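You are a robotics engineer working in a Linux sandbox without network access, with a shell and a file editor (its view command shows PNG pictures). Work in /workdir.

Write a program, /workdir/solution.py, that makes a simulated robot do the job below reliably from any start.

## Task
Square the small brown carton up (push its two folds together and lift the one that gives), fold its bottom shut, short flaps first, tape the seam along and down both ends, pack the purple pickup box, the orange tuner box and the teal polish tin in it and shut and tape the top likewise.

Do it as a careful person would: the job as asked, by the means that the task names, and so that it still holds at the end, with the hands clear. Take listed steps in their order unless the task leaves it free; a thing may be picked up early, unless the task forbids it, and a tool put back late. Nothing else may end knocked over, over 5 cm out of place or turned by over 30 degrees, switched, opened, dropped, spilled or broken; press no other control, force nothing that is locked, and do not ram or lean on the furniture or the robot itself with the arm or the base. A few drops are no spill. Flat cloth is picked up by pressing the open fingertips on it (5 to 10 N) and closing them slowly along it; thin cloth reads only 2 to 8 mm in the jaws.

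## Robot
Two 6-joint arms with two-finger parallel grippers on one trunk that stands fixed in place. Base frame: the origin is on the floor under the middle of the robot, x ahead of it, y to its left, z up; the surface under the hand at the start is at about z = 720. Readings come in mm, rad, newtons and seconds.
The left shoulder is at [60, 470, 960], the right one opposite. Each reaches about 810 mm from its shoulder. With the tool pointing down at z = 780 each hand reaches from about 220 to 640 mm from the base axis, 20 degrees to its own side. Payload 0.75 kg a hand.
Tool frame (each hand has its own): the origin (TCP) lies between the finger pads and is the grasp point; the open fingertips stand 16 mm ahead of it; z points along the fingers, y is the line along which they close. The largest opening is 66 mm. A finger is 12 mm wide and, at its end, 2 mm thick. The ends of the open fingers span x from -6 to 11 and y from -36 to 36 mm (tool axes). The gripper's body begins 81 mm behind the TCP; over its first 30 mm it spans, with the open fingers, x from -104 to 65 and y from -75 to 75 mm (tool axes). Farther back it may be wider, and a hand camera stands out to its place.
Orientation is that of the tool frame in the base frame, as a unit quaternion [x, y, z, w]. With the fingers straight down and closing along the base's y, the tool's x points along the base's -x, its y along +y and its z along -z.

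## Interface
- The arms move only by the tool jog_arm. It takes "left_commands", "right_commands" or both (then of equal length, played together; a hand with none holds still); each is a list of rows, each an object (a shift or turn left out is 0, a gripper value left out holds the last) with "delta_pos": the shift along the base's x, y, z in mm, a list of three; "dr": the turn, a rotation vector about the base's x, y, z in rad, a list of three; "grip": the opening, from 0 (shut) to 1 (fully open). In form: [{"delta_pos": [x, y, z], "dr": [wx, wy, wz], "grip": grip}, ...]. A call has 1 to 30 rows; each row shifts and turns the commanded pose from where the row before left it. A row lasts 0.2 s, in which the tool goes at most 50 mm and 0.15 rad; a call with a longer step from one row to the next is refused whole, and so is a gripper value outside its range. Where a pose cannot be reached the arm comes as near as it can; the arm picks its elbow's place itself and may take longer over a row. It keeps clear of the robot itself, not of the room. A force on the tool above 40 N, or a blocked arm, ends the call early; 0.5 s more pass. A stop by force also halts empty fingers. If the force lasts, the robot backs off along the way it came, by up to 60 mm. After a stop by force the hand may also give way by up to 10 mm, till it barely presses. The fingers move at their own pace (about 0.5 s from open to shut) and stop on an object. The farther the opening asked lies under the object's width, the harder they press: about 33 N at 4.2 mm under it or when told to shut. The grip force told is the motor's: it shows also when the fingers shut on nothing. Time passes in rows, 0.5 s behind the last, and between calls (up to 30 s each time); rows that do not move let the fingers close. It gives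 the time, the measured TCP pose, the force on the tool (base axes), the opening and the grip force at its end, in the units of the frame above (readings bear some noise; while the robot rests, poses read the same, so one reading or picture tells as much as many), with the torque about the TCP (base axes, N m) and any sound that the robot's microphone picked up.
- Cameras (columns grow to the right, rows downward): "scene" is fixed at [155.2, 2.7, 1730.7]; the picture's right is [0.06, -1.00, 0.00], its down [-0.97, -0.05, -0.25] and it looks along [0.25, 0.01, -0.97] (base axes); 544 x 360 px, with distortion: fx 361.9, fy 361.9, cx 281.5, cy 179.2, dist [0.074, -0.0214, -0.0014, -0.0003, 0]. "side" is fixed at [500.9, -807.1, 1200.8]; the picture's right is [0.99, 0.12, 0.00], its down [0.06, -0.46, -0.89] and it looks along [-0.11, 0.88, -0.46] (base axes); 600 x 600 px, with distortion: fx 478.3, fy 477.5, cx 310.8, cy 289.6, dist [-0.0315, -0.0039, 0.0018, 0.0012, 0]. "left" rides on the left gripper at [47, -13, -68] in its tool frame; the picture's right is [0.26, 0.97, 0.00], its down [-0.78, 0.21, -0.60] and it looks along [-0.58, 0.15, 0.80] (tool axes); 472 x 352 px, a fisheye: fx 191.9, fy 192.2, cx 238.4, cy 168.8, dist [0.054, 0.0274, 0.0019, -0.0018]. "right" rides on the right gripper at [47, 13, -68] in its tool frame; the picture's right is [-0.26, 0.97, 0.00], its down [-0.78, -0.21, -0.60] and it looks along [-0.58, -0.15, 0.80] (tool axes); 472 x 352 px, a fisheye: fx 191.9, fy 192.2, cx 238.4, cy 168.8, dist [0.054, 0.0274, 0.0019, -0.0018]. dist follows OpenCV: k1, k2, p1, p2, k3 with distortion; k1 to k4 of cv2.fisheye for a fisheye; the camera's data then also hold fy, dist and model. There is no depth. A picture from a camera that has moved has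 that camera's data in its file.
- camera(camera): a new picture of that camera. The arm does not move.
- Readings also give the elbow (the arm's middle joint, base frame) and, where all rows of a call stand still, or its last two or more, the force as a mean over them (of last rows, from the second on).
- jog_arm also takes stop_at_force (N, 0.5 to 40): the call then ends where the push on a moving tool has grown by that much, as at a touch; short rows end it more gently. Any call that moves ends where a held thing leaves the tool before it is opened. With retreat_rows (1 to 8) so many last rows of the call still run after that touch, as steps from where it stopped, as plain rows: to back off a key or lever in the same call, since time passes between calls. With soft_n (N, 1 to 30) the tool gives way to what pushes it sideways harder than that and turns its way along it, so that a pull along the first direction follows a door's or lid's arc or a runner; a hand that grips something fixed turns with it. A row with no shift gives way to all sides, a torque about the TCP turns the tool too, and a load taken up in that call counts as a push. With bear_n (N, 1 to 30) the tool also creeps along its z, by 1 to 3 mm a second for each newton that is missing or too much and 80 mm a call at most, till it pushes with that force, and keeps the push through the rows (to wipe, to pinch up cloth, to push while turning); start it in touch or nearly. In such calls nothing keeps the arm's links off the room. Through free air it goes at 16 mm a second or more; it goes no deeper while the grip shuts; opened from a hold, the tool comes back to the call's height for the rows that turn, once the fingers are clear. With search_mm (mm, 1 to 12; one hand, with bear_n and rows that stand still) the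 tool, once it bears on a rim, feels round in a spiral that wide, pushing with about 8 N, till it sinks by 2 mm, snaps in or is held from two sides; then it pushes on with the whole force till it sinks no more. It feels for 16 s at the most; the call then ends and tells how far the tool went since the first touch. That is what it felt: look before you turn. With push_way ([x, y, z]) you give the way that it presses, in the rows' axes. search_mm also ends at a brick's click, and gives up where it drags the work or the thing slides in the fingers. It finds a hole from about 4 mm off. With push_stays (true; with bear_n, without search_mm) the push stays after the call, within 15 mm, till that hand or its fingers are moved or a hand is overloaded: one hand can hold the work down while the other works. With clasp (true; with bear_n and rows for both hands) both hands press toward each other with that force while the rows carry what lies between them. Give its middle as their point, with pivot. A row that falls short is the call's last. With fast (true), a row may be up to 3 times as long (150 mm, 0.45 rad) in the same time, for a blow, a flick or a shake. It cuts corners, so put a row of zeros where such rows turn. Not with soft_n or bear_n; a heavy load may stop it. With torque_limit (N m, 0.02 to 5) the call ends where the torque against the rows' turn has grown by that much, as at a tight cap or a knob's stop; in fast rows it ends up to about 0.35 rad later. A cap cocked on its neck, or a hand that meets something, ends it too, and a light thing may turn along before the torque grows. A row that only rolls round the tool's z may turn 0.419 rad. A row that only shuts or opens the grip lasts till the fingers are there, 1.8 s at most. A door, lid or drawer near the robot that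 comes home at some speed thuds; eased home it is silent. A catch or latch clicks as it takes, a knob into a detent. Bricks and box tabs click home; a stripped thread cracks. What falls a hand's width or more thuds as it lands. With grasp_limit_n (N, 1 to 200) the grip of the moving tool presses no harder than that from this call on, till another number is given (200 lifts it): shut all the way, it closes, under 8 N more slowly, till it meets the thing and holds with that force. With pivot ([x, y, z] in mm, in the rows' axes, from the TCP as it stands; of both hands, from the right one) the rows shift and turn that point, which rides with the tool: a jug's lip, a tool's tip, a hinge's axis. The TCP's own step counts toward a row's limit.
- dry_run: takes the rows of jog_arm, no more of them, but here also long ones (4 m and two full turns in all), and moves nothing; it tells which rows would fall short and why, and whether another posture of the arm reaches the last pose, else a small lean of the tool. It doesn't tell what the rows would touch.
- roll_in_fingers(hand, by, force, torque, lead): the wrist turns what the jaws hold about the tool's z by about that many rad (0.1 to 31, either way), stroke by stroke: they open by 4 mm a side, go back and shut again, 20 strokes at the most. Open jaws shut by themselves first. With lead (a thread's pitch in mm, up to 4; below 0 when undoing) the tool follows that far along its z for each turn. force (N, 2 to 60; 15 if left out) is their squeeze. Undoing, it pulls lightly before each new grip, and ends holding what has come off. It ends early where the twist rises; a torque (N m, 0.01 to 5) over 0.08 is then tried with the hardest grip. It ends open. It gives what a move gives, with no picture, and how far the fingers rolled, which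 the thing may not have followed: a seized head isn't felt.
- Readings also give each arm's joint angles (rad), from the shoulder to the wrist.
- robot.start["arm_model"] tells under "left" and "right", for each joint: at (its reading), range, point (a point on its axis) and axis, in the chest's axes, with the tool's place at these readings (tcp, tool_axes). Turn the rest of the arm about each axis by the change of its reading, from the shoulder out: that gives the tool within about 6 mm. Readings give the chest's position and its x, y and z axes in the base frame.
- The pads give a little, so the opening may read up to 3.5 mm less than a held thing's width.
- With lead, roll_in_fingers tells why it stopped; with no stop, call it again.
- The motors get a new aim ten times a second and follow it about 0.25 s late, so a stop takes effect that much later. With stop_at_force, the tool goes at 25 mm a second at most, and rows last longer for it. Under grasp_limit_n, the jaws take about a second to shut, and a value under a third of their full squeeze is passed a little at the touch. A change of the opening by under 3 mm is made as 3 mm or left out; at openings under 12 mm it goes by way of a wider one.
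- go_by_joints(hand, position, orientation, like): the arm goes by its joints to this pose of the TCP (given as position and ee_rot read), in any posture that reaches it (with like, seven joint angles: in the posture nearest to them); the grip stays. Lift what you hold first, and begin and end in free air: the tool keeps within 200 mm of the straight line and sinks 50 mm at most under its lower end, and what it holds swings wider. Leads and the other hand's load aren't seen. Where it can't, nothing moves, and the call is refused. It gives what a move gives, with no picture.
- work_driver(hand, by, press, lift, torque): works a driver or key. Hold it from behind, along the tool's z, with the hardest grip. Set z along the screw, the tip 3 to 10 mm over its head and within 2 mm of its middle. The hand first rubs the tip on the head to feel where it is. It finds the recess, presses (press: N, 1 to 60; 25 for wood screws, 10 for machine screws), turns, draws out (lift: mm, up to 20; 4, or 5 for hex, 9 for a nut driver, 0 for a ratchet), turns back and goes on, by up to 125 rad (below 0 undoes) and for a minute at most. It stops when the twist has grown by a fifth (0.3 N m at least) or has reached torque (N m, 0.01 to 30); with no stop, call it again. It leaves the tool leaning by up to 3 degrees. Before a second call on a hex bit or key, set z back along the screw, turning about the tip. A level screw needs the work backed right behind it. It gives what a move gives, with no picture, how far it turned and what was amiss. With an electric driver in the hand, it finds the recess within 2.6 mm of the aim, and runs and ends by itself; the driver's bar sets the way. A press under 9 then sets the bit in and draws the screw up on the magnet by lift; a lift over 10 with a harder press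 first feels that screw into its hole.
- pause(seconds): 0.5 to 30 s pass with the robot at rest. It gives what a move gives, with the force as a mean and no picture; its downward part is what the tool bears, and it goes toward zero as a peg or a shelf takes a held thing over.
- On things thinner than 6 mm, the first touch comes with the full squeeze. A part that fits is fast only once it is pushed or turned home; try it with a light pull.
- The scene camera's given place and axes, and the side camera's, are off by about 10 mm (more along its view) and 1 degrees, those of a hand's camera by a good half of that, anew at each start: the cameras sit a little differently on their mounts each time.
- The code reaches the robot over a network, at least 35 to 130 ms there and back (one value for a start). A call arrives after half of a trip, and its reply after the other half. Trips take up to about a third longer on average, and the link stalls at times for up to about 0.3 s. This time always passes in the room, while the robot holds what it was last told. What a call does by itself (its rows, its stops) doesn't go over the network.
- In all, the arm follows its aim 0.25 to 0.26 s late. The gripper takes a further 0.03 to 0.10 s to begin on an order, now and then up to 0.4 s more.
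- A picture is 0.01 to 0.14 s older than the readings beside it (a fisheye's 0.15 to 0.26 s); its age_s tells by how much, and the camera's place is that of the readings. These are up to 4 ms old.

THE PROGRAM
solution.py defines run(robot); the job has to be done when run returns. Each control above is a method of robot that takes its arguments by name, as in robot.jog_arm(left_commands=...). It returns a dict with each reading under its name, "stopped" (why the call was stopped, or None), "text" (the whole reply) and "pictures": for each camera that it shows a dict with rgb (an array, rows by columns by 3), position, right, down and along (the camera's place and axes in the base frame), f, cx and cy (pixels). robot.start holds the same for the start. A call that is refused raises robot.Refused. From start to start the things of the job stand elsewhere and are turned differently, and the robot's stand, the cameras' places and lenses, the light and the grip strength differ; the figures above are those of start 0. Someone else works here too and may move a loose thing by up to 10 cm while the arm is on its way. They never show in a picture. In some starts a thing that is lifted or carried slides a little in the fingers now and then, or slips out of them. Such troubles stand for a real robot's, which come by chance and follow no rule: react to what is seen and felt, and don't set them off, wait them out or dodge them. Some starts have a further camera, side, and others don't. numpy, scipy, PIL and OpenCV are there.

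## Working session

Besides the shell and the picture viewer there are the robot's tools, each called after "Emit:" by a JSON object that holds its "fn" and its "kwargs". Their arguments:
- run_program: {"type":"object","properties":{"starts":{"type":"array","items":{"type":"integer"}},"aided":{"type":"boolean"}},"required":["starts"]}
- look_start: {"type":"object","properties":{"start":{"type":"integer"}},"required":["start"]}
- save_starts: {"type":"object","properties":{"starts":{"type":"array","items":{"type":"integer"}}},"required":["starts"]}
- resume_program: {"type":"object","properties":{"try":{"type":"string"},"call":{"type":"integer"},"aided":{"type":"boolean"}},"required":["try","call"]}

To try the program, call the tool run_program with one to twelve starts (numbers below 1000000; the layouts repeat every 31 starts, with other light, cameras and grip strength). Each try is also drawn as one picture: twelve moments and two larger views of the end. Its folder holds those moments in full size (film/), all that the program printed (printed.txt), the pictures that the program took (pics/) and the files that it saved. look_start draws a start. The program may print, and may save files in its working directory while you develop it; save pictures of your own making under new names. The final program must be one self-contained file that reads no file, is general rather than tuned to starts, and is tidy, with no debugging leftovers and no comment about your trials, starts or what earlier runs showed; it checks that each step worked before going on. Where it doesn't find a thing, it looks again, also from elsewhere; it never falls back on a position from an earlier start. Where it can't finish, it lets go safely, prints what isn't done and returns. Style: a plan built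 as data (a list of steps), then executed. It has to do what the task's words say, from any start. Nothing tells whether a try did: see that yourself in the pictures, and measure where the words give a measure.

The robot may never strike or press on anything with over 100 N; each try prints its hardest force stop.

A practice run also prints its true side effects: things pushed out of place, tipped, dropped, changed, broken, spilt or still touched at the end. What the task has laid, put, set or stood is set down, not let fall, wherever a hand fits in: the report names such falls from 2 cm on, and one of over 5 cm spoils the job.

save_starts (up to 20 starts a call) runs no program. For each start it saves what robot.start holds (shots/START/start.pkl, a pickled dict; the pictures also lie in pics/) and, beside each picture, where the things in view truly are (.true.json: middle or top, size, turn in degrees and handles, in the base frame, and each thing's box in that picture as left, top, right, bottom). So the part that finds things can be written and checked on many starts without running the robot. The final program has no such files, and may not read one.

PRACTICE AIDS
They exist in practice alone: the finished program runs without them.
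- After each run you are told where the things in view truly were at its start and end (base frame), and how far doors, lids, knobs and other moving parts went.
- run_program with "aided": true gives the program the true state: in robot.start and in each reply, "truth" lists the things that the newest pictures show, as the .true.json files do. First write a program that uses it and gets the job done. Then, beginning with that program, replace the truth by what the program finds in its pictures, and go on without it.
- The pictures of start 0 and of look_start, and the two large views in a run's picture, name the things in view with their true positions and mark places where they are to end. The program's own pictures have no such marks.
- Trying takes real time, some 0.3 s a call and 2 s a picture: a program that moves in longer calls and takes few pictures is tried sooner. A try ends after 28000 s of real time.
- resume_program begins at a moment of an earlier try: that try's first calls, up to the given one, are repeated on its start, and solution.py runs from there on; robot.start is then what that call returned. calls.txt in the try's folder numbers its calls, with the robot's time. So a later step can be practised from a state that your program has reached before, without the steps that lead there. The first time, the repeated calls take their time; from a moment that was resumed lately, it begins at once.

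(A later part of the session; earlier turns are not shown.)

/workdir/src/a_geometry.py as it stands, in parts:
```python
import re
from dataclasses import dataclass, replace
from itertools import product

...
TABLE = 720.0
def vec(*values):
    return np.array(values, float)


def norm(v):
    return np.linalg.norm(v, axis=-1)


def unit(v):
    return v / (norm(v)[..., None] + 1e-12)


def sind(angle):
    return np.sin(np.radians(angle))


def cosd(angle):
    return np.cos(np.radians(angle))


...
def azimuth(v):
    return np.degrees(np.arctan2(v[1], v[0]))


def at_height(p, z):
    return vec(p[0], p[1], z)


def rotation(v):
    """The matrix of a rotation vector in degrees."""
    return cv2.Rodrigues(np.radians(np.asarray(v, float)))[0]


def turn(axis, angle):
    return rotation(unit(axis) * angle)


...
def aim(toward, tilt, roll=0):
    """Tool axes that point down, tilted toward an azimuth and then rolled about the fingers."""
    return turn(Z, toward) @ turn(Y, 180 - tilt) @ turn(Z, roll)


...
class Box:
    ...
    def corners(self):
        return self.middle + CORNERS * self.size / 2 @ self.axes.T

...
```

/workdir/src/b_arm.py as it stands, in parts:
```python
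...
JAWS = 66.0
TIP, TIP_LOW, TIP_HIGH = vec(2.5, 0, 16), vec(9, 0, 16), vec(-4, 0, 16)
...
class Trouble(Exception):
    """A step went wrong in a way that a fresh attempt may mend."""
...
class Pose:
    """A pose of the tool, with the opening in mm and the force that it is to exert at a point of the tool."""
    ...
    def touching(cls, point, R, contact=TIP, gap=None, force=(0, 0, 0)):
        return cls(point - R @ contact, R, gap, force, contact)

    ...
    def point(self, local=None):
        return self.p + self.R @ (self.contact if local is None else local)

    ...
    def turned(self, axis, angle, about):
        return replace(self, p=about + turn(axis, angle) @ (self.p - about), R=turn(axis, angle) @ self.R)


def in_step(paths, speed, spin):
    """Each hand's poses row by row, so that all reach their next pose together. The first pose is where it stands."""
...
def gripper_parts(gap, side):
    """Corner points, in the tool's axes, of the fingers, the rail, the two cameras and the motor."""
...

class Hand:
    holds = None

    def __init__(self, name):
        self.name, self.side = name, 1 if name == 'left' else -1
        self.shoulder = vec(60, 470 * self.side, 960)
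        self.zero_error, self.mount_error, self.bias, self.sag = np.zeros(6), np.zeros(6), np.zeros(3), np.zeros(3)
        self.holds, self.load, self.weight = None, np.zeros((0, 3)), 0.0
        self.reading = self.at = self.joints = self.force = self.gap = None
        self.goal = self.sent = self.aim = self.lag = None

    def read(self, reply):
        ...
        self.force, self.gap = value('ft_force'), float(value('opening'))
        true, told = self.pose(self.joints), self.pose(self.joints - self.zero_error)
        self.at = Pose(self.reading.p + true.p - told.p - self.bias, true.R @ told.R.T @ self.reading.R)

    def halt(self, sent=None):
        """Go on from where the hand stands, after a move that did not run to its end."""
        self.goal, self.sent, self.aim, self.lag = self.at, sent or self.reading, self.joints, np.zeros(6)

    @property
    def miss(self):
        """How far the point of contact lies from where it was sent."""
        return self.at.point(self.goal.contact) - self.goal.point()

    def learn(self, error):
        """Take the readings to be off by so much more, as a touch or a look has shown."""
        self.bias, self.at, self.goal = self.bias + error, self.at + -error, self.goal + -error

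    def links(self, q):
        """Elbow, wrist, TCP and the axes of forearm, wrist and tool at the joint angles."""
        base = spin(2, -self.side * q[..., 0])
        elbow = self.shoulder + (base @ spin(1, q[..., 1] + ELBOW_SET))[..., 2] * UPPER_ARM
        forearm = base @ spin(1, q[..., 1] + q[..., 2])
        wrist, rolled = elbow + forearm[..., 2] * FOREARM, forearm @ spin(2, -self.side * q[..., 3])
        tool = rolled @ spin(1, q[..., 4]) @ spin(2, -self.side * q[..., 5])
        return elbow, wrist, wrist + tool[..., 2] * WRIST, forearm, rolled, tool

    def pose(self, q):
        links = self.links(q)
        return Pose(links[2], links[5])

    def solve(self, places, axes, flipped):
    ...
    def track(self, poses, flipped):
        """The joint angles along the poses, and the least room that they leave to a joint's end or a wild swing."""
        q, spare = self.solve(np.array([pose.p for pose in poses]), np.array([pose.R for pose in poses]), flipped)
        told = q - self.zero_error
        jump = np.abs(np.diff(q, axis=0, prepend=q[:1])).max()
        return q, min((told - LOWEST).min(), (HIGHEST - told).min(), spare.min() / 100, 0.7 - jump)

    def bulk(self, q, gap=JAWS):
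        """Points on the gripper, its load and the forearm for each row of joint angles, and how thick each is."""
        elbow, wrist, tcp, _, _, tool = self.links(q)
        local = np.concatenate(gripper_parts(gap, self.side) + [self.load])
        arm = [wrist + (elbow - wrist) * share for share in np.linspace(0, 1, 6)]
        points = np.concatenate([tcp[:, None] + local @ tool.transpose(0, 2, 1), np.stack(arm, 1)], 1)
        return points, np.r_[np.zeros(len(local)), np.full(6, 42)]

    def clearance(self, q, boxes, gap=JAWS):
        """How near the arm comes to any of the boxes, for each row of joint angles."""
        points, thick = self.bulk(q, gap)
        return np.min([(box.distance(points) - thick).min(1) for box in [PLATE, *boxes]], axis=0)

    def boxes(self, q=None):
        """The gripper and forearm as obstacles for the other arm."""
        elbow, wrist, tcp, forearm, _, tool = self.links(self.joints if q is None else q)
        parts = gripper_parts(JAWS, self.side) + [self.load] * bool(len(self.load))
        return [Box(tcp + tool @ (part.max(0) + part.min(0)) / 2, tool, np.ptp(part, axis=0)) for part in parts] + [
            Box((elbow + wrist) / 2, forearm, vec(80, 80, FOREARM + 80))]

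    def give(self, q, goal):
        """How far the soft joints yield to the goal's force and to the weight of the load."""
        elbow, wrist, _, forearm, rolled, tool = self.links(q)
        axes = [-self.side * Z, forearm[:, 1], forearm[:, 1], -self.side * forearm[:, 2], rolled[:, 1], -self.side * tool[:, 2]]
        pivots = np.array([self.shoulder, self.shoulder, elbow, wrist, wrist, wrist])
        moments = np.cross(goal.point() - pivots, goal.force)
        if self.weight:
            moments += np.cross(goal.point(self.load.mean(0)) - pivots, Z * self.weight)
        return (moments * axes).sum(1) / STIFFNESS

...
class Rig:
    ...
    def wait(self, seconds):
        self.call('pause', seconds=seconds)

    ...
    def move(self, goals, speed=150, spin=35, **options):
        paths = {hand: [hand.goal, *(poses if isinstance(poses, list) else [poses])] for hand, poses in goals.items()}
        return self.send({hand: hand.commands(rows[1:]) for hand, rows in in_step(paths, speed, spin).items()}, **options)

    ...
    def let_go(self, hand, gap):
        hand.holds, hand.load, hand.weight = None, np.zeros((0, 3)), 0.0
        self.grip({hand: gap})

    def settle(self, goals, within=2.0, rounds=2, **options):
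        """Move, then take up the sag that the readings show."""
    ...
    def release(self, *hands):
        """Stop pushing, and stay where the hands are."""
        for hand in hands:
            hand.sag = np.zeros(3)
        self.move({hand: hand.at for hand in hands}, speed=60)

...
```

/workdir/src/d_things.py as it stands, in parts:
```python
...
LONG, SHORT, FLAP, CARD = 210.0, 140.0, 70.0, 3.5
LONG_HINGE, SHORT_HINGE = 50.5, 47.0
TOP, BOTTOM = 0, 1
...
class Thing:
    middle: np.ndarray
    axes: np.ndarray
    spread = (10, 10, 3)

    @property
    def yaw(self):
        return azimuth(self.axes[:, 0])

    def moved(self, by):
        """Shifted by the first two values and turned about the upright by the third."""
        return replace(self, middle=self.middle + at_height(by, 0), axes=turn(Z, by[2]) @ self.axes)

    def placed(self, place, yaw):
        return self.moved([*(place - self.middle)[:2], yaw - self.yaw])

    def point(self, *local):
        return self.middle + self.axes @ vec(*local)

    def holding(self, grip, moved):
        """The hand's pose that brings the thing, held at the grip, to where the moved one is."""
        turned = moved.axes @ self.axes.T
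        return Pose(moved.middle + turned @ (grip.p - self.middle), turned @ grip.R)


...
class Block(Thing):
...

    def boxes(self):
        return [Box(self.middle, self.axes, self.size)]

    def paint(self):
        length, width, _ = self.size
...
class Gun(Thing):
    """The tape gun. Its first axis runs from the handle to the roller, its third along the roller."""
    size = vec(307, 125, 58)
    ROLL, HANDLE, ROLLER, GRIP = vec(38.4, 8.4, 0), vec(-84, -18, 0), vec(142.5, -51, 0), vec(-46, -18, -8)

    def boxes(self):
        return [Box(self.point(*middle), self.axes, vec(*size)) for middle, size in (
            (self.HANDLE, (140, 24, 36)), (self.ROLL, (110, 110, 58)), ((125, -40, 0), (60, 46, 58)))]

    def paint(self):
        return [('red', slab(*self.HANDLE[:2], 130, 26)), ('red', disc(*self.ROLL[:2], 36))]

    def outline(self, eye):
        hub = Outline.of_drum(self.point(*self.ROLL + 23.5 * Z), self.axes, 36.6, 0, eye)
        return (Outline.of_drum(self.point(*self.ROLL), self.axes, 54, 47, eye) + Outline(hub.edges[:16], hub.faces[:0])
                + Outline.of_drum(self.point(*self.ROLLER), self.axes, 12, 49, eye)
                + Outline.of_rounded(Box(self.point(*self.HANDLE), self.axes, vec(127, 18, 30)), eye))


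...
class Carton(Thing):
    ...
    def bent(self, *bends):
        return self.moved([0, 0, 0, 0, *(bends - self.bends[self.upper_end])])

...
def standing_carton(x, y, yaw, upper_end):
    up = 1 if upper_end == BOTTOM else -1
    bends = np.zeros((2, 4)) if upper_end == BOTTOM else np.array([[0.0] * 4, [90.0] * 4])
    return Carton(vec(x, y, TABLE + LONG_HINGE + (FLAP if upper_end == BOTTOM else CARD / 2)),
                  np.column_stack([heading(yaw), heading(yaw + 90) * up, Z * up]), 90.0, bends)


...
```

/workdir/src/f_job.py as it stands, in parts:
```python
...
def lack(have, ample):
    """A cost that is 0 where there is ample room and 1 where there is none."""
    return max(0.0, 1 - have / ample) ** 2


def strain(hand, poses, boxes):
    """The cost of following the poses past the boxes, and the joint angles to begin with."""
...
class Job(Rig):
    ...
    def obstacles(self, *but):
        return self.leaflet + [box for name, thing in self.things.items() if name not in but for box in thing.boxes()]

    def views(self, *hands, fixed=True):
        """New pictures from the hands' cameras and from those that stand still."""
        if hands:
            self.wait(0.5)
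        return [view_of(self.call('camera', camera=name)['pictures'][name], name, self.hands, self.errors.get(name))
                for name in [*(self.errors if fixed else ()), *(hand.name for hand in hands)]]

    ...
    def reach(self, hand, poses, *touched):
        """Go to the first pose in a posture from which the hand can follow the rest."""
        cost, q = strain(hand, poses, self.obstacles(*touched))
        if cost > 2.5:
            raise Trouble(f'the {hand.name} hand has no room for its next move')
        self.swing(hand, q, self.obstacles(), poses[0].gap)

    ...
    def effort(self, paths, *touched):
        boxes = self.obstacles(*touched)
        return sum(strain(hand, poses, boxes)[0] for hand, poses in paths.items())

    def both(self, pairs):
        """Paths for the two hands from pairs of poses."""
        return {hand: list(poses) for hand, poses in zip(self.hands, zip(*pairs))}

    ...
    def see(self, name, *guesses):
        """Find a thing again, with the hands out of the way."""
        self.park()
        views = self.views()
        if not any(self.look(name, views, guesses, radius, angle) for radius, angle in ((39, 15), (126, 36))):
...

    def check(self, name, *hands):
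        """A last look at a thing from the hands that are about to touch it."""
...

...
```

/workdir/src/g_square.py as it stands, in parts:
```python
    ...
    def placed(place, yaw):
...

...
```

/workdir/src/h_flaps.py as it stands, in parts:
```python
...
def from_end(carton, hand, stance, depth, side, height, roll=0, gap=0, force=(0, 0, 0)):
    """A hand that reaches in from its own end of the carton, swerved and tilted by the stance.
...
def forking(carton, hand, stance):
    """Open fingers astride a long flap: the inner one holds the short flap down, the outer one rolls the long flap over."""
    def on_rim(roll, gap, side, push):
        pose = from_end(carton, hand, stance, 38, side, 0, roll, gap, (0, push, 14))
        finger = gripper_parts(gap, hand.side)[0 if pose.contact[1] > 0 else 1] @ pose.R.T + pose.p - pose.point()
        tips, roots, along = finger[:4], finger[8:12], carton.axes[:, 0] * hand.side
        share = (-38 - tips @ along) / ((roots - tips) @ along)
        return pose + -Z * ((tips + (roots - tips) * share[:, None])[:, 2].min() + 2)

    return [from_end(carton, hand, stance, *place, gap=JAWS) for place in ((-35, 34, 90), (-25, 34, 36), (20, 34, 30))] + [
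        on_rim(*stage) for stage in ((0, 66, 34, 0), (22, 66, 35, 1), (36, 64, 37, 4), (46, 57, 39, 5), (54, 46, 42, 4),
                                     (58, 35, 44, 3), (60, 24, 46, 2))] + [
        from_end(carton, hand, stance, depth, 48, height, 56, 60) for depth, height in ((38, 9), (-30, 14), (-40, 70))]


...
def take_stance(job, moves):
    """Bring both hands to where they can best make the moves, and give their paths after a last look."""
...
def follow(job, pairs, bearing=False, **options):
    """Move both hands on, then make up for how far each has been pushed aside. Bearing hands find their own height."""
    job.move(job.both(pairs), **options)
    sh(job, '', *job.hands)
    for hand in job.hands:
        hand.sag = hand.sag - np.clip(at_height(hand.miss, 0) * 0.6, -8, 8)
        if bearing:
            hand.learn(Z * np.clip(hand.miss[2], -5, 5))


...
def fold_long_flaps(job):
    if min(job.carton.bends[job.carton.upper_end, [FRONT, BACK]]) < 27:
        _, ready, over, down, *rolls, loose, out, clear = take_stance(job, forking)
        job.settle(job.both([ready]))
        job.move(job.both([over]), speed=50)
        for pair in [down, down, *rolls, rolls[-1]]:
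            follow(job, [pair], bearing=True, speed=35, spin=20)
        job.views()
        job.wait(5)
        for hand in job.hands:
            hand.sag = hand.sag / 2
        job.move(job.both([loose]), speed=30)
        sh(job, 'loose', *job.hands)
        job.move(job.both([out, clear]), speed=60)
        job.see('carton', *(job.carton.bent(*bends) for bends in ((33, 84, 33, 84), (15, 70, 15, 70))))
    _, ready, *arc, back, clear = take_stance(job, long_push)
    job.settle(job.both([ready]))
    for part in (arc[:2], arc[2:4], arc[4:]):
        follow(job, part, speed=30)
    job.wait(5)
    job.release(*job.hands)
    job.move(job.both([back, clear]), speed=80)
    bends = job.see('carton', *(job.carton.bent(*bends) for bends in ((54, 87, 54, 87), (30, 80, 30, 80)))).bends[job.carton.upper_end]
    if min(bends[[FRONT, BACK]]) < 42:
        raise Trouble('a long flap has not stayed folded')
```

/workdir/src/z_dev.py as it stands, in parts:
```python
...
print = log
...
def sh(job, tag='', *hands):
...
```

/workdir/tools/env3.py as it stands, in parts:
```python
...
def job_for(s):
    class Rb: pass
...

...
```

```bash
cd /workdir && cat src/c_vision.py | sed -n '1,175p'
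```

```text
# ---------------------------------------------------------------------------------------------------------------------
# Vision: cameras, and the fit of outline models to the edges in their pictures
# ---------------------------------------------------------------------------------------------------------------------
@dataclass
class Camera:
    place: np.ndarray
    axes: np.ndarray
    focal: np.ndarray
    centre: np.ndarray
    dist: np.ndarray
    fisheye: bool

    @classmethod
    def of(cls, picture):
        u, _, vt = np.linalg.svd(np.column_stack([picture['right'], picture['down'], picture['along']]))
        return cls(vec(*picture['position']), u @ vt, vec(picture['f'], picture.get('fy', picture['f'])),
                   vec(picture['cx'], picture['cy']), vec(*picture.get('dist', [0] * 5)),
                   picture.get('model') == 'fisheye')

    def moved(self, by, about=None):
        """The camera shifted by the first three values and turned by the last three, about itself or a point."""
        about, turned = self.place if about is None else about, rotation(by[3:6])
        return replace(self, place=about + by[:3] + turned @ (self.place - about), axes=turned @ self.axes)

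    def pixel(self, points):
        q, k = (points - self.place) @ self.axes, self.dist
        if self.fisheye:
            r = norm(q[..., :2]) + 1e-9
            t = np.arctan2(r, q[..., 2])
            d = q[..., :2] * (t * np.polyval([*k[3::-1], 1], np.minimum(t * t, 3)) / r)[..., None]
        else:
            d = q[..., :2] / np.maximum(q[..., 2:], 1e-3)
            x, y = d[..., 0], d[..., 1]
            r2 = np.minimum(x * x + y * y, 2)
            skew = np.stack([2 * k[2] * x * y + k[3] * (r2 + 2 * x * x), k[2] * (r2 + 2 * y * y) + 2 * k[3] * x * y], -1)
            d = d * np.polyval([k[4], k[1], k[0], 1], r2)[..., None] + skew
        return d * self.focal + self.centre

    def ray(self, pixels):
        want = (np.asarray(pixels, float) - self.centre) / self.focal
        d = want.copy()
        for _ in range(25):
            r = norm(d)[..., None] + 1e-9
            q = np.concatenate([d * np.sin(r) / r, np.cos(r)] if self.fisheye else [d, np.ones_like(r)], -1)
            way = unit(q) @ self.axes.T
            d = d + 0.6 * (want - (self.pixel(self.place + way * 100) - self.centre) / self.focal)
        return way

    def on_level(self, pixels, z):
        way = self.ray(pixels)
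        return self.place + way * ((z - self.place[2]) / way[..., 2])[..., None]


def sample(image, pixels):
    """The image's values at pixel positions of any shape; zero outside it."""
    flat = np.clip(pixels, -1e4, 1e4).astype(np.float32).reshape(-1, 2)
    padded = np.resize(flat, (-(-len(flat) // 1024), 1024, 2))
    values = cv2.remap(image, padded, None, cv2.INTER_LINEAR).reshape(-1, *image.shape[2:])
    return values[:len(flat)].reshape(pixels.shape[:-1] + image.shape[2:])


def above(value, level, softness):
    return np.clip((value - level) / softness + 0.5, 0, 1)


class View:
    """A picture with its camera, and which of its pixels are not taken up by the robot."""

    def __init__(self, picture):
        self.given = self.camera = Camera.of(picture)
        self.rgb, self.hand, self.told = picture['rgb'], None, None
        red, green, blue = np.log(cv2.GaussianBlur(self.rgb.astype(np.float32), (0, 0), 0.7) + 6).transpose(2, 0, 1)
        self.tone, self.redness, self.yellowness = (red + green + blue) / 3, red - green, green - blue
        self.marks = np.dstack([self.tone, 2.0 * self.yellowness - 2.4 * self.redness, 0.5 * (red - blue)])
        self.usable = np.zeros(self.tone.shape, np.float32)
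        self.usable[3:-3, 3:-3] = 1
        if self.camera.fisheye:
            rows, columns = np.indices(self.tone.shape)
            self.usable *= np.hypot(columns - self.camera.centre[0], rows - self.camera.centre[1]) < 226

    def leave_out(self, points, margin=3):
        """Ignore the pixels covered by the convex body with these corners."""
        pairs = (points[:, None] + points[None]).reshape(-1, 3) / 2
        ahead = pairs[unit(pairs - self.camera.place) @ self.camera.axes[:, 2] > 0.15]
        if len(ahead):
            hull = cv2.convexHull(np.round(self.camera.pixel(ahead)).astype(np.int32))
            cv2.fillPoly(self.usable, [hull], 0)
            cv2.polylines(self.usable, [hull], True, 0, 2 * margin + 1)

    def colours(self):
        """How much each pixel is of each named colour, from 0 to 1, judged against the table's own colour."""
        x, y = np.meshgrid(np.arange(220, 590, 8.0), np.arange(-600, 380, 8.0))
        pixels = self.camera.pixel(np.dstack([x, y, np.full_like(x, TABLE)]))
        planes = np.dstack([self.tone, self.redness, self.yellowness])
        seen = sample(planes, pixels)[sample(self.usable, pixels) > 0.99]
        tone, redness, yellowness = np.median(seen if len(seen) > 50 else planes[self.usable > 0], axis=0)
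        r, y = (self.redness - redness) / (redness + yellowness), (self.yellowness - yellowness) / (redness + yellowness)
        hue = np.degrees(np.arctan2(self.yellowness, self.redness) - np.arctan2(yellowness, redness))
        maps = {'card': above(hue, 3.8, 4) * above(r + y, -0.45, 0.2) * above(-hue, -25, 5),
                'purple': above(-y, 0.65, 0.3) * above(r, -0.45, 0.2),
                'orange': above(r + y, 0.55, 0.4) * above(y, 0.2, 0.2),
                'red': above(r, 0.55, 0.3) * above(-y, -0.3, 0.3),
                'white': above(-r - y, 0.35, 0.2) * above(self.tone - tone, 0.4, 0.2),
                'grey': above(-r - y, 0.25, 0.3)}
        return {**maps, 'any': np.max(list(maps.values()), axis=0)}

    def edge_strength(self, pixels, normals, offsets):
        """How much like an edge the picture is, from 0 to 1, at the offsets across each piece of outline."""
        along = normals[..., ::-1] * (1, -1)
        grid = pixels[:, None] + normals[:, None] * offsets[:, None]
        change = sum(sample(self.marks, grid + (along * a + normals * 0.8)[:, None])
                     - sample(self.marks, grid + (along * a - normals * 0.8)[:, None]) for a in (-3, -1, 1, 3)) / 4
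        size = norm(change)
        crest = (size >= np.roll(size, 1, 1)) & (size >= np.roll(size, -1, 1))
        crest[:, 0] = crest[:, -1] = False
        return crest * size ** 2 / (size ** 2 + 0.07 ** 2) * (sample(self.usable, grid) > 0.99)


@dataclass
class Outline:
    """Straight edges that may show in a picture, and the parallelograms that may hide them."""
    edges: np.ndarray
    faces: np.ndarray

    def __add__(self, other):
        return Outline(np.concatenate([self.edges, other.edges]), np.concatenate([self.faces, other.faces]))

    @classmethod
    def of_box(cls, box):
        corners = box.corners()
        return cls(corners[BOX_EDGES], corners[BOX_FACES])

    @classmethod
    def of_rounded(cls, box, eye):
        """A box with rounded edges, which shows only its silhouette; the other edges shrink to nothing."""
        outline, local = cls.of_box(box), (eye - box.middle) @ box.axes
        for k, (i, j) in enumerate(BOX_EDGES):
            facing = (local * CORNERS[i] > box.size / 2)[CORNERS[i] == CORNERS[j]]
            if facing.sum() != 1:
                outline.edges[k, 1] = outline.edges[k, 0]
        return outline

    @classmethod
    def of_faces(cls, faces):
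        faces = np.array(faces)
        return cls(np.stack([faces, np.roll(faces, -1, 1)], 2).reshape(-1, 2, 3), faces)

    @classmethod
    def of_drum(cls, middle, axes, radius, length, eye):
        """A cylinder along the third of the axes, as seen from the eye."""
        local = (eye - middle) @ axes
        graze = np.degrees(np.arccos(min(1, radius / (norm(local[:2]) + 1e-9))))
        angles = azimuth(local) + np.r_[np.arange(0, 360, 22.5), graze, -graze]
        ring = np.column_stack([cosd(angles), sind(angles)]) @ axes[:, :2].T * radius
        low, high = middle + ring - axes[:, 2] * length / 2, middle + ring + axes[:, 2] * length / 2
        i, j = np.arange(16), np.arange(1, 17) % 16
        edges = [np.stack(pair, 1) for pair in ((low[i], low[j]), (high[i], high[j]), (low[16:], high[16:]))]
        caps = [rim[k:16:4] for rim in (low, high) for k in range(4)]
        return cls(np.concatenate(edges), np.concatenate([np.stack([low[i], low[j], high[j], high[i]], 1), caps]))

    def points(self, which, share):
        return self.edges[which, 0] + (self.edges[which, 1] - self.edges[which, 0]) * share[:, None]

    def hides(self, eye, points):
        origin, a, b = self.faces[:, 0], self.faces[:, 1] - self.faces[:, 0], self.faces[:, 3] - self.faces[:, 0]
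        normal, way = np.cross(a, b), points - eye
        reach = ((origin - eye) * normal).sum(1) / (way @ normal.T + 1e-9)
        hit = eye + way[:, None] * reach[..., None] - origin
        area = (normal ** 2).sum(1)
        u, v = (hit * np.cross(b, normal)).sum(2) / area, (hit * np.cross(normal, a)).sum(2) / area
        ahead = (reach > 0) & ((1 - reach) * norm(way)[:, None] > 4)
        return (ahead & (u > 0) & (u < 1) & (v > 0) & (v < 1)).any(1)
```

```bash
cd /workdir && ls runs/068_start0 runs/068_start0/film | head -40; python3 - <<'E'
import cv2, numpy as np, glob
fs=sorted(glob.glob('runs/068_start0/film/*'))
for f in fs[:20]: print(f, cv2.imread(f).shape)
E
ls view | head -50
```

```text
runs/068_start0:
calls.txt
film
film.png
log.txt
marks.pkl
pics
printed.txt
s0182_scene.pkl
s0183_side.pkl
s0184_left.pkl
s0185_right.pkl
s0199_scene.pkl
s0200_side.pkl
s0208_scene.pkl
s0209_side.pkl
s0213_scene.pkl
s0214_side.pkl
s0215_left.pkl
s0216_right.pkl
s0228_scene.pkl
s0229_side.pkl
solution.py

runs/068_start0/film:
00_247s.png
01_260s.png
02_290s.png
03_305s.png
04_323s.png
05_361s.png
06_369s.png
07_409s.png
08_409s.png
09_424s.png
10_453s.png
11_453s.png
runs/068_start0/film/00_247s.png (400, 640, 3)
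runs/068_start0/film/01_260s.png (400, 640, 3)
runs/068_start0/film/02_290s.png (400, 640, 3)
runs/068_start0/film/03_305s.png (400, 640, 3)
runs/068_start0/film/04_323s.png (400, 640, 3)
runs/068_start0/film/05_361s.png (400, 640, 3)
runs/068_start0/film/06_369s.png (400, 640, 3)
runs/068_start0/film/07_409s.png (400, 640, 3)
runs/068_start0/film/08_409s.png (400, 640, 3)
runs/068_start0/film/09_424s.png (400, 640, 3)
runs/068_start0/film/10_453s.png (400, 640, 3)
runs/068_start0/film/11_453s.png (400, 640, 3)
a.png
b.png
cal.pkl
k.png
layouts.pkl
layouts.png
m.png
m0.png
m1.png
surveys.pkl
```

```bash
cd /workdir && python3 - <<'E'
import cv2, numpy as np
im=cv2.imread('runs/066_start21/film/04_102s.png')
print(im.shape)
src=np.float32([[50,92],[170,140],[225,325],[95,360]])
c=im[80:370,30:250]
c=cv2.rotate(c,cv2.ROTATE_90_CLOCKWISE)
cv2.imwrite('view/a.png',cv2.resize(c,None,fx=4,fy=4,interpolation=cv2.INTER_LANCZOS4))
E
```

```text
(400, 640, 3)
```

View /workdir/view/a.png

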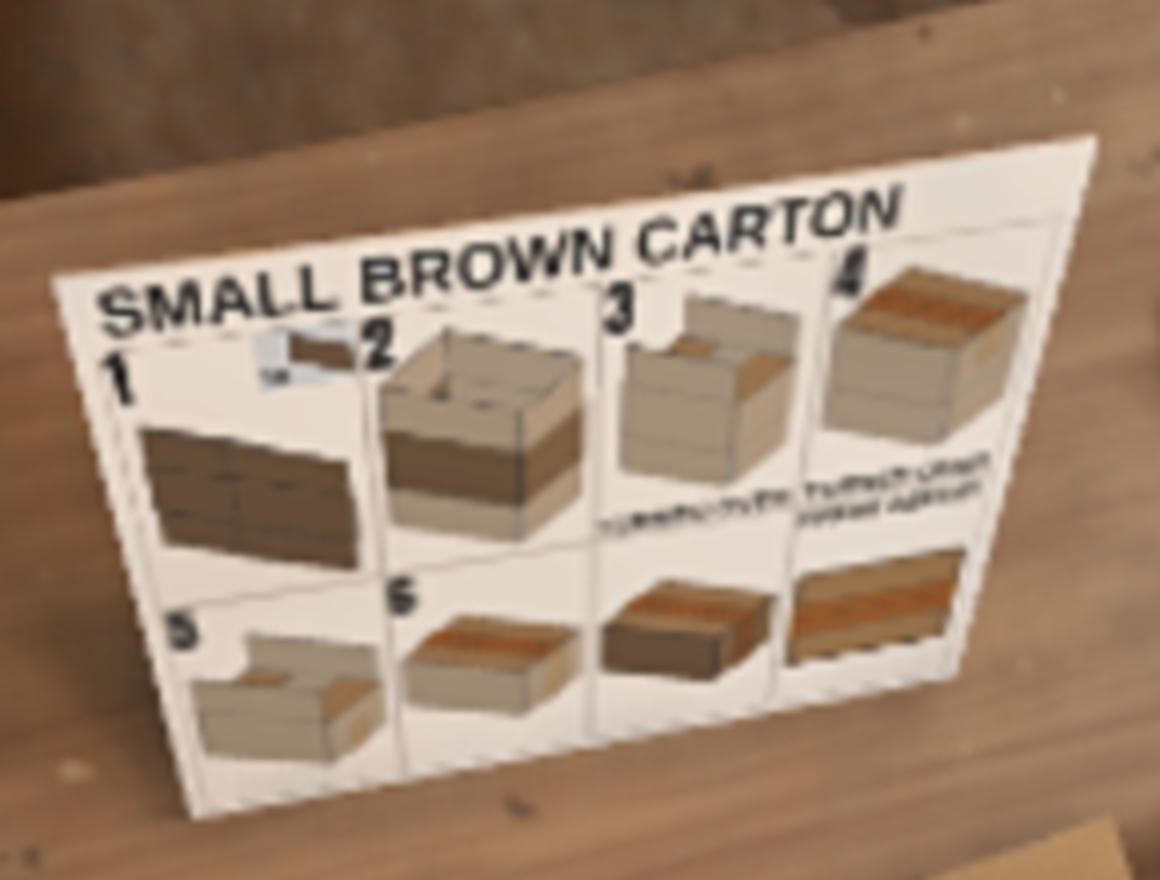

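```bash
cd /workdir && python3 - <<'E'
s=open('src/b_arm.py').read()
s=s.replace("class Hand:\n    holds = None\n\n","class Hand:\n    holds = held = None\n\n")
s=s.replace("        self.holds, self.load, self.weight = None, np.zeros((0, 3)), 0.0\n","")
s=s.replace("""    def learn(self, error):""","""    @property
    def load(self):
        return self.held.boxes() if self.held else []

    def carrying(self, held):
        \"\"\"A stand-in for planning: this hand with a thing in it, given in the tool's axes.\"\"\"
        hand = copy(self)
        hand.held = held
        return hand

    def learn(self, error):""")
s=s.replace("local = np.concatenate(gripper_parts(gap, self.side) + [self.load])","local = np.concatenate(gripper_parts(gap, self.side) + [box.corners() for box in self.load])")
s=s.replace('''    def boxes(self, q=None):
        """The gripper and forearm as obstacles for the other arm."""
        elbow, wrist, tcp, forearm, _, tool = self.links(self.joints if q is None else q)
        parts = gripper_parts(JAWS, self.side) + [self.load] * bool(len(self.load))
        return [Box(tcp + tool @ (part.max(0) + part.min(0)) / 2, tool, np.ptp(part, axis=0)) for part in parts] + [
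''','''    def boxes(self, q=None):
        """The gripper, its load and the forearm as obstacles for the other arm."""
        elbow, wrist, tcp, forearm, _, tool = self.links(self.joints if q is None else q)
        parts = [Box((part.max(0) + part.min(0)) / 2, np.eye(3), np.ptp(part, axis=0))
                 for part in gripper_parts(20 if self.held else JAWS, self.side)]
        return [Box(tcp + tool @ box.middle, tool @ box.axes, box.size) for box in parts + self.load] + [
''')
s=s.replace("""        if self.weight:
            moments += np.cross(goal.point(self.load.mean(0)) - pivots, Z * self.weight)""","""        if self.held:
            moments += np.cross(goal.point(self.held.middle) - pivots, Z * self.held.weight)""")
s=s.replace("hand.holds, hand.load, hand.weight = None, np.zeros((0, 3)), 0.0","hand.holds = hand.held = None")
open('src/b_arm.py','w').write(s)
s=open('src/a_geometry.py').read()
s=s.replace("import re\n","import re\nfrom copy import copy\n")
open('src/a_geometry.py','w').write(s)
s=open('src/d_things.py').read()
s=s.replace("    spread = (10, 10, 3)\n","    spread, weight = (10, 10, 3), 1.0\n")
s=s.replace("""    def holding(self, grip, moved):""","""    def within(self, pose):
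        \"\"\"The thing in the axes of a tool at the pose.\"\"\"
        return replace(self, middle=pose.R.T @ (self.middle - pose.p), axes=pose.R.T @ self.axes)

    def carried(self, pose):
        return replace(self, middle=pose.point(self.middle), axes=pose.R @ self.axes)

    def holding(self, grip, moved):""")
s=s.replace("""    size = vec(307, 125, 58)
""","""    size, weight = vec(307, 125, 58), 4.5
""")
s=s.replace("""    def boxes(self):
        return [Box(self.point(*middle), self.axes, vec(*size)) for middle, size in (
            (self.HANDLE, (140, 24, 36)), (self.ROLL, (110, 110, 58)), ((125, -40, 0), (60, 46, 58)))]
""","""    @property
    def spread(self):
        return Thing.spread if self.axes[2, 2] > 0.9 else (3, 3, 3, 2.5, 8, 5)

    def moved(self, by):
        \"\"\"Six values shift it and turn it about the grip, in its own axes.\"\"\"
        if len(by) == 3:
            return super().moved(by)
        axes = self.axes @ rotation(by[3:])
        return Gun(self.point(*self.GRIP + by[:3]) - axes @ self.GRIP, axes)

    def boxes(self):
        return [Box(self.point(*middle), self.axes, vec(*size)) for middle, size in (
            (self.HANDLE, (140, 24, 36)), (self.ROLL, (110, 110, 58)), ((125, -40, 0), (60, 46, 58)))]
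""")
open('src/d_things.py','w').write(s)

s=open('src/g_square.py').read()
s+='''

def cornering(carton, hand, tilt, back=0, push=0):
    """Open fingers astride an upright edge: the far left one for the left hand, the near right one for the right hand."""
    along = carton.axes[:, 0] * hand.side
    across = np.cross(along, Z)
    corner = carton.middle - along * (LONG / 2 + CARD) - across * (SHORT / 2 + CARD) - Z * 12
    return Pose.touching(corner + unit(along + across) * (20 - back), aim(azimuth(along + across), tilt), TIP_HIGH, 40,
                         unit(along * LONG + across * SHORT) * push)


def bring(job, x, y, yaw):
    """Slide the standing carton to a place between both hands, unless it is near enough."""
    def path(carton, hand, tilt):
        stroke = np.clip(yaw - carton.yaw, -30, 30)
        stages = [carton.moved(np.r_[(x, y) - carton.middle[:2], stroke] * share) for share in (0, 0.5, 1)]
        return [cornering(carton, hand, tilt, 50) + Z * 60, cornering(carton, hand, tilt, 34), cornering(carton, hand, tilt, 3),
                *(cornering(stage, hand, tilt, 0, 4) for stage in stages), cornering(stages[-1], hand, tilt, 45)]

    for _ in range(5):
        if norm(job.carton.middle[:2] - (x, y)) < 14 and abs(yaw - job.carton.yaw) < 4:
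            return
        tilts, start = {}, job.carton
        for hand in job.hands:
            tilts[hand] = min((52, 44, 60, 36), key=lambda tilt: round(job.effort({hand: path(start, hand, tilt)}, 'carton'), 1))
            job.reach(hand, path(start, hand, tilts[hand]), 'carton')
        carton = job.check('carton')
        _, ready, near, *stages, back = zip(*(path(carton, hand, tilts[hand]) for hand in job.hands))
        job.settle(job.both([ready]))
        job.move(job.both([near]), speed=40)
        sh(job, 'near', *job.hands)
        job.move(job.both(stages), speed=35, spin=10)
        sh(job, 'shoved', *job.hands)
        job.release(*job.hands)
        job.move(job.both([back, [pose + Z * 60 for pose in back]]), speed=80)
        job.see('carton', carton.placed(vec(x, y, 0), carton.yaw + np.clip(yaw - carton.yaw, -30, 30)))
    raise Trouble('the carton does not slide into place')
'''
open('src/g_square.py','w').write(s)

s=open('src/h_flaps.py').read()
s=s.replace("""        _, ready, over, down, *rolls, loose, out, clear = take_stance(job, forking)
        job.settle(job.both([ready]))
        job.move(job.both([over]), speed=50)
        for pair in [down, down, *rolls, rolls[-1]]:
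            follow(job, [pair], bearing=True, speed=35, spin=20)
        job.views()
        job.wait(5)
        for hand in job.hands:
            hand.sag = hand.sag / 2
        job.move(job.both([loose]), speed=30)
""","""        _, ready, over, down, *rolls, eased, loose, out, clear = take_stance(job, forking)
        job.settle(job.both([ready]))
        job.move(job.both([over]), speed=50)
        sags = [hand.sag for hand in job.hands]
        for pair in [down, *rolls]:
            follow(job, [pair], bearing=True, speed=35, spin=20)
        job.wait(5)
        job.left.sag, job.right.sag = sags
        job.move(job.both([eased]), speed=30)
        sh(job, 'eased', *job.hands)
        job.move(job.both([loose]), speed=30)
""")
s=s.replace("(58, 35, 44, 3), (60, 24, 46, 2))]","(58, 35, 44, 3), (61, 22, 46, 2), (56, 60, 42, 0))]")
s=s.replace("from_end(carton, hand, stance, depth, 48, height, 56, 60) for","from_end(carton, hand, stance, depth, 42, height, 56, 60) for")
s=s.replace("hand.sag = hand.sag - np.clip(at_height(hand.miss, 0) * 0.6, -8, 8)","hand.sag = hand.sag - np.clip(at_height(hand.miss, 0) * 0.4, -3, 3)")
open('src/h_flaps.py','w').write(s)
E
cat > src/i_tape.py <<'E'


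# ---------------------------------------------------------------------------------------------------------------------
# Taping. The gun runs from the right end to the left one, held from the near side.
# ---------------------------------------------------------------------------------------------------------------------
TAPING = {BOTTOM: (385, -135, -52), TOP: (410, -150, -52)}
PITCH, STEEP, GRIP_STIFFNESS = 35, 58, 6000
ON_TOP, ON_END = 11.5, LONG / 2 + CARD + 12

# Stages of the roller: along the seam, above the flaps, the gun's lean ahead, and the push ahead and down.
READY = [(-190, 50, -10), (-150, 22, -15)]
FIRST_END = [(-140, -58, -15), (-ON_END - 4, -58, -15), (-ON_END, -58, -15, 8), (-ON_END, -20, -15, 8), (-ON_END, -4, -12, 6)]
FIRST_HALF = [(-116, 8, -8, 3, 4), (-108, ON_TOP, -4, 2, 6), (-60, ON_TOP, 0, 2, 6), (-12, ON_TOP, 0, 2, 6)]
SECOND_HALF = [(40, ON_TOP, 10, 2, 6), (70, ON_TOP, 28, 2, 6), (88, ON_TOP, 45, 1, 6), (104, ON_TOP, 53, 1, 5)]
CORNER = [(114, 10, 53, 1, 2), (130, 0, 53, 1), (130, -8, 53, 1)]
SECOND_END = [(ON_END, -8, 53, -3), (ON_END, -8, 53, -8), (ON_END, -35, 53, -8, 1), (ON_END, -62, 53, -8, 1)]
CUT = [(ON_END, -62, 43, -7), (ON_END, -61, 34, -7), (ON_END + 3, -60, 26, -6)]
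AWAY = [(160, -50, 25), (165, 50, 20)]


def held_gun(pitch):
    """The gun in the tool's axes, pitched so far toward the fingertips."""
    axes = np.column_stack([vec(cosd(pitch), 0, sind(pitch)), -Y, vec(sind(pitch), 0, -cosd(pitch))])
    return Gun(-axes @ Gun.GRIP, axes)


def twisted(held, R, force, sign=1):
    """The held gun as the pads let it yield to its weight and to a push of the roller."""
    moment = np.cross(held.point(*Gun.ROLL), R.T @ -Z * held.weight) + np.cross(held.point(*Gun.ROLLER), R.T @ -force)
    return held.moved(np.r_[np.zeros(5), sign * np.degrees(moment @ held.axes[:, 2] / GRIP_STIFFNESS)])


def rolling(carton, held, along, height, lean, ahead=0, down=0):
    travel = -carton.axes[:, 0]
    u, w = -Z * cosd(lean) - travel * sind(lean), Z * sind(lean) - travel * cosd(lean)
    axes, force = np.column_stack([u, w, np.cross(u, w)]), travel * ahead - Z * down
    gun = twisted(held, axes @ held.axes.T, force)
    return Pose.touching(carton.middle + Z * (LONG_HINGE + CARD / 2 + height) + travel * along, axes @ gun.axes.T,
                         gun.point(*Gun.ROLLER), None, force)


def lifting(gun, pitch, twist):
    """The hand's way down to the handle, and up with it while the roller's end stays on the table."""
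    def raised(steep):
        return Pose(at_height(gun.point(*Gun.GRIP), TABLE + 199 * sind(steep) + 21 * cosd(steep)),
                    turn(Z, twist) @ gun.axes @ turn(Y, steep) @ held_gun(min(steep, pitch)).axes.T)

    return [replace(raised(0) + Z * 110, gap=52), *map(raised, (0, 12, 24, 36, 47, STEEP))]


def carrying(low, ready, held, sense):
    """From the gun's home to the carton, keeping it so steep that it does not pivot in the fingers."""
    before, after = (azimuth(pose.R @ held.axes[:, 2]) for pose in (low, ready))
    whole, hub = (after - before) % 360 - 360 * (sense < 0), ready.p - vec(0, 70, 0)
    start = low + Z * 80
    return [replace(start.turned(Z, whole * share, start.p), p=start.p + (hub - start.p) * (share, share, share ** 0.5))
            for share in np.linspace(0, 1, 7)] + [ready]


def fetching(job, gun, held, twist, sense):
    lift = lifting(gun, PITCH, twist)
    return lift + carrying(lift[-1], rolling(job.carton, held, *READY[0]), held, sense)


def best_fetch(job, gun):
    """The twist of the hand against the handle, and the sense in which the wrist then rolls."""
    def cost(choice):
        path = fetching(job, gun, held_gun(PITCH), *choice)
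        path += [rolling(job.carton, held_gun(PITCH), *stage) for stage in READY + FIRST_END[:1] + CORNER[:1]]
        room = job.right.track(in_step({job.right: path}, 200, 50)[job.right], False)[1]
        return lack(room, 0.09) + abs(choice[0]) / 30

    return min(product(range(-16, 17, 2), (1, -1)), key=cost)
E
cat > /tmp/a.py <<'E'
exec(open('/workdir/tools/env3.py').read())
job = job_for(0); job.things={'carton':job.carton}; job.leaflet=[]
L,R=job.hands
def tape(c,b):
    h=held_gun(b); P=[rolling(c,h,*a) for a in READY+FIRST_END+FIRST_HALF+SECOND_HALF+CORNER+SECOND_END+CUT+AWAY]
    Rc=R.carrying(h); st=in_step({R:P},200,50)[R]; q,room=R.track(st,False)
    # commanded poses too
    qq=np.array([a+Rc.give(a,p) for a,p in zip(q,st)]); cm=[R.pose(a) for a in qq]; far=max(norm(a.p-b.p) for a,b in zip(cm,st))
    return '%5.2f %2d %2d %2d|'%(min(room,R.track(cm,False)[1]),np.degrees(q[:,4].min()),Rc.clearance(q,[],20).min(),far)
print('x y yaw | room q5min clear stretch for pitch 25 32 39 46')
for end in (BOTTOM,TOP):
 for x,y in ((350,-135),(385,-100),(385,-140),(385,-180),(420,-140),(420,-180)):
  for yaw in (-40,-50,-60):
    c=standing_carton(x,y,yaw,end)
    print(end,x,y,yaw,'|',*[tape(c,b) for b in (25,32,39,46)])
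E
python3 /tmp/a.py
```

```text
x y yaw | room q5min clear stretch for pitch 25 32 39 46
1 350 -135 -40 | -0.15  8 31 27|  0.32 19 31 29|  0.45 30 31 30|  0.50 40 31 32|
1 350 -135 -50 |  0.13  7 47 28|  0.38 19 47 28|  0.42 29 47 29|  0.34 40 47 30|
1 350 -135 -60 | -0.23  8 66 29|  0.26 19 66 29|  0.05 27 66 30| -0.17 34 66 34|
1 385 -100 -40 | -0.04  8 65 33|  0.37 19 65 34|  0.47 30 65 36|  0.44 41 65 38|
1 385 -100 -50 |  0.20  8 69 33|  0.37 19 73 34|  0.26 30 77 35|  0.03 41 80 36|
1 385 -100 -60 | -0.13  7 69 35| -0.05 18 73 36| -0.29 24 76 46| -0.52 32 78 63|
1 385 -140 -40 | -0.07  8 65 30|  0.34 19 65 32|  0.43 30 65 33|  0.49 40 65 35|
1 385 -140 -50 | -0.05  7 69 30|  0.34 19 73 30|  0.45 30 77 31|  0.37 40 80 33|
1 385 -140 -60 | -0.13  7 69 31|  0.31 18 73 31|  0.10 29 77 32| -0.13 36 81 34|
1 385 -180 -40 | -0.12  8 65 28|  0.24 19 65 29|  0.38 30 65 30|  0.46 40 65 32|
1 385 -180 -50 | -0.11  8 69 26|  0.31 19 73 28|  0.44 30 77 29|  0.51 40 80 31|
1 385 -180 -60 |  0.01  8 69 27|  0.33 19 73 28|  0.38 30 77 29|  0.25 40 81 29|
1 420 -140 -40 | -0.05  8 69 33|  0.29 19 73 35|  0.41 30 77 36|  0.21 41 81 38|
1 420 -140 -50 | -0.06  8 69 32|  0.36 19 73 33|  0.45 30 77 35|  0.37 41 81 36|
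1 420 -140 -60 | -0.08  8 74 33|  0.30 19 77 34|  0.08 30 80 35| -0.15 38 84 38|
1 420 -180 -40 | -0.39  8 69 31|  0.20 19 73 32|  0.38 29 77 34|  0.23 40 81 35|
1 420 -180 -50 | -0.12  8 69 29|  0.34 19 73 31|  0.47 30 77 32|  0.50 40 81 34|
1 420 -180 -60 |  0.16  7 74 30|  0.39 19 77 31|  0.38 29 80 31|  0.23 40 84 32|
0 350 -135 -40 | -2.30  6  0 26| -0.43  5  5 27|  0.27 16  9 28|  0.42 27 10 30|
0 350 -135 -50 | -2.45  6  0 27| -0.04  5  5 28|  0.30 16  9 28|  0.24 27 13 29|
0 350 -135 -60 | -2.61  7  0 28| -0.59  5  5 28|  0.08 16  9 29| -0.08 26 13 30|
0 385 -100 -40 | -2.37  5  0 31| -0.19  7  5 33|  0.34 18  9 34|  0.33 29 13 36|
0 385 -100 -50 | -2.54  5  0 33|  0.13  6  5 33|  0.19 17  9 34|  0.09 28 13 35|
0 385 -100 -60 | -2.75  7  0 33| -0.42  5  5 34| -0.17 16  9 40| -0.39 24 13 56|
0 385 -140 -40 | -2.27  5  0 29| -0.19  5  5 30|  0.30 17  9 31|  0.43 27 13 33|
0 385 -140 -50 | -2.43  6  0 29| -0.25  5  5 29|  0.30 16  9 30|  0.26 27 13 31|
0 385 -140 -60 | -2.59  6  0 30| -0.43  5  5 30|  0.11 16  9 31| -0.03 27 13 32|
0 385 -180 -40 | -2.19  6  0 26| -0.53  5  5 28|  0.22 16  9 29|  0.37 27 13 30|
0 385 -180 -50 | -2.33  6  0 26| -0.42  5  5 26|  0.25 16  9 27|  0.39 27 13 29|
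0 385 -180 -60 | -2.47  6  0 27| -0.13  5  5 27|  0.27 16  9 28|  0.20 27 13 28|
0 420 -140 -40 | -2.26  5  0 32| -0.26  6  5 33|  0.28 17  9 35|  0.41 28 13 36|
0 420 -140 -50 | -2.43  5  0 31| -0.25  7  5 31|  0.33 18  9 33|  0.26 28 13 34|
0 420 -140 -60 | -2.60  6  5 33| -0.26  6 11 33|  0.10 17 17 34| -0.05 28 22 35|
0 420 -180 -40 | -2.17  6  0 30| -0.62  5  5 31|  0.16 16  9 32|  0.36 27 13 33|
0 420 -180 -50 | -2.32  6  0 28| -0.36  6  5 29|  0.29 17  9 31|  0.39 27 13 32|
0 420 -180 -60 | -2.48  6  5 29|  0.03  5 11 30|  0.26 16 17 30|  0.19 27 22 31|
```

```bash
cd /workdir && python3 - <<'E'
s=open('src/i_tape.py').read()
s=s.replace("TAPING = {BOTTOM: (385, -135, -52), TOP: (410, -150, -52)}\nPITCH, STEEP, GRIP_STIFFNESS = 35, 58, 6000","TAPING = (388, -148, -49)\nPITCH, STEEP, GRIP_STIFFNESS = 40, 60, 6000")
s+='''

def holding_down(carton, along, aside, stance, gap):
    """The left hand's way onto the shut flaps, so far along the seam and toward the far side."""
    travel = -carton.axes[:, 0]
    point = carton.middle + Z * (LONG_HINGE + CARD / 2) + travel * along + np.cross(travel, Z) * aside
    pose = Pose.touching(point, aim(carton.yaw + stance[0], *stance[1:]), TIP_LOW, gap)
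    return [pose + Z * (25 if aside else 62), replace(pose, force=-Z * 6), replace(pose, force=-Z * 18)]
'''
open('src/i_tape.py','w').write(s)
E
cat > /tmp/a.py <<'E'
exec(open('/workdir/tools/env3.py').read())
job = job_for(0); job.things={'carton':job.carton}; job.leaflet=[]
L,R=job.hands; h=held_gun(PITCH); Rc=R.carrying(h)
for end in (BOTTOM,TOP):
    c=standing_carton(*TAPING,end)
    S=READY+FIRST_END+FIRST_HALF+SECOND_HALF+CORNER+SECOND_END+CUT+AWAY
    P=[rolling(c,h,*a) for a in S]; q,_=R.track(P,False)
    print([int(x) for x in Rc.clearance(q,[],20)]); print([int(x) for x in R.clearance(q,c.bent(90,90,90,90).boxes(),20)])
    n=len(READY+FIRST_END+FIRST_HALF)
    for name,qs,along,aside,gap,opts in (('first',q[:n],40,0,66,product((0,),(30,38,46),(0,))),('second',q[n-1:],10,46,0,product((-30,-45,-60,-75),(36,46,56),(0,-45,-90,45,90)))):
        B=[b for a in qs for b in Rc.boxes(a)]; out=[]
        for st in opts:
            p=holding_down(c,along,aside,st,gap); cost,q0=strain(L,p,B); ql,room=max((L.track(p,f) for f in (0,1)),key=lambda r:r[1])
            out.append((round(cost,2),st,round(room,2),int(L.clearance(ql,B,gap).min()),int(L.clearance(ql,c.bent(90,90,90,90).boxes(),gap).min()),int(np.degrees(ql[0,4]))))
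        print(name,*sorted(out)[:7],sep='\n   ')
for s in range(0,31,2):
    job=job_for(s); job.things['carton']=standing_carton(*TAPING,BOTTOM); g=job.things['gun']; t0=time.time(); ch=best_fetch(job,g); P=fetching(job,g,h,*ch); st=in_step({job.right:P},200,50)[job.right]; q,room=job.right.track(st,False)
    n=len(in_step({job.right:P[:8]},200,50)[job.right]); cl=job.right.carrying(h).clearance(q[n:],job.obstacles('gun'),20)
    print(s,g.middle[:2].round(),int(g.yaw),ch,'room %.2f'%room,'q5',np.degrees([q[:,4].min(),q[:,4].max()]).round(),'cl',int(job.right.clearance(q[:n],job.obstacles('gun'),52).min()),int(cl.min()),'%.1fs'%(time.time()-t0))
E
python3 /tmp/a.py | sed 's/np.float64//g'
```

```text
[318, 284, 268, 258, 230, 236, 243, 255, 255, 223, 193, 159, 137, 127, 117, 119, 110, 104, 119, 131, 105, 78, 107, 115, 114, 80, 122]
[246, 206, 133, 124, 129, 163, 175, 180, 181, 180, 180, 179, 169, 170, 170, 164, 151, 143, 137, 131, 105, 78, 107, 127, 123, 151, 237]
first
   ((0.0), (0, 38, 0), (0.34), 27, -1, 50)
   ((0.0), (0, 46, 0), (0.48), 29, -1, 36)
   ((1.07), (0, 30, 0), (0.06), 5, -1, 67)
second
   ((0.4), (-45, 56, -45), (0.31), 9, -2, 46)
   ((0.45), (-60, 56, 90), (0.19), 9, -3, -63)
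   ((0.59), (-60, 56, 45), (0.14), 7, -2, 64)
   ((0.75), (-45, 56, -90), (0.3), 3, -3, 46)
   ((0.77), (-60, 56, 0), (0.08), 10, -1, 66)
   ((0.77), (-45, 56, 0), (0.32), 3, -1, 45)
   ((0.92), (-60, 56, -45), (0.03), 15, -2, 67)
[304, 275, 268, 258, 229, 229, 235, 248, 248, 216, 184, 149, 117, 96, 84, 83, 75, 74, 69, 62, 37, 10, 39, 64, 86, 65, 82]
[246, 206, 133, 124, 129, 163, 175, 180, 181, 180, 180, 179, 164, 126, 101, 95, 83, 75, 69, 62, 37, 10, 39, 64, 86, 95, 201]
first
   ((0.0), (0, 38, 0), (0.33), 27, -1, 39)
   ((0.0), (0, 46, 0), (0.37), 29, -1, 26)
   ((0.59), (0, 30, 0), (0.24), 5, -1, 55)
second
   ((0.39), (-45, 56, -45), (0.2), 9, -2, 42)
   ((0.74), (-45, 56, -90), (0.19), 3, -3, 42)
   ((0.76), (-45, 56, 0), (0.21), 3, -1, 41)
   ((0.8), (-60, 56, 90), (0.08), 9, -3, -58)
   ((0.86), (-60, 46, 90), (0.07), 9, -3, -62)
   ((0.93), (-60, 56, 45), (0.07), 7, -2, 59)
   ((1.07), (-60, 56, 0), (0.04), 10, -1, 61)Traceback (most recent call last):
  File "/tmp/a.py", line 17, in <module>
    job=job_for(s); job.things['carton']=standing_carton(*TAPING,BOTTOM); g=job.things['gun']; t0=time.time(); ch=best_fetch(job,g); P=fetching(job,g,h,*ch); st=in_step({job.right:P},200,50)[job.right]; q,room=job.right.track(st,False)
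  File "<string>", line 5, in job_for
TypeError: 'Hand' object is not subscriptable
```

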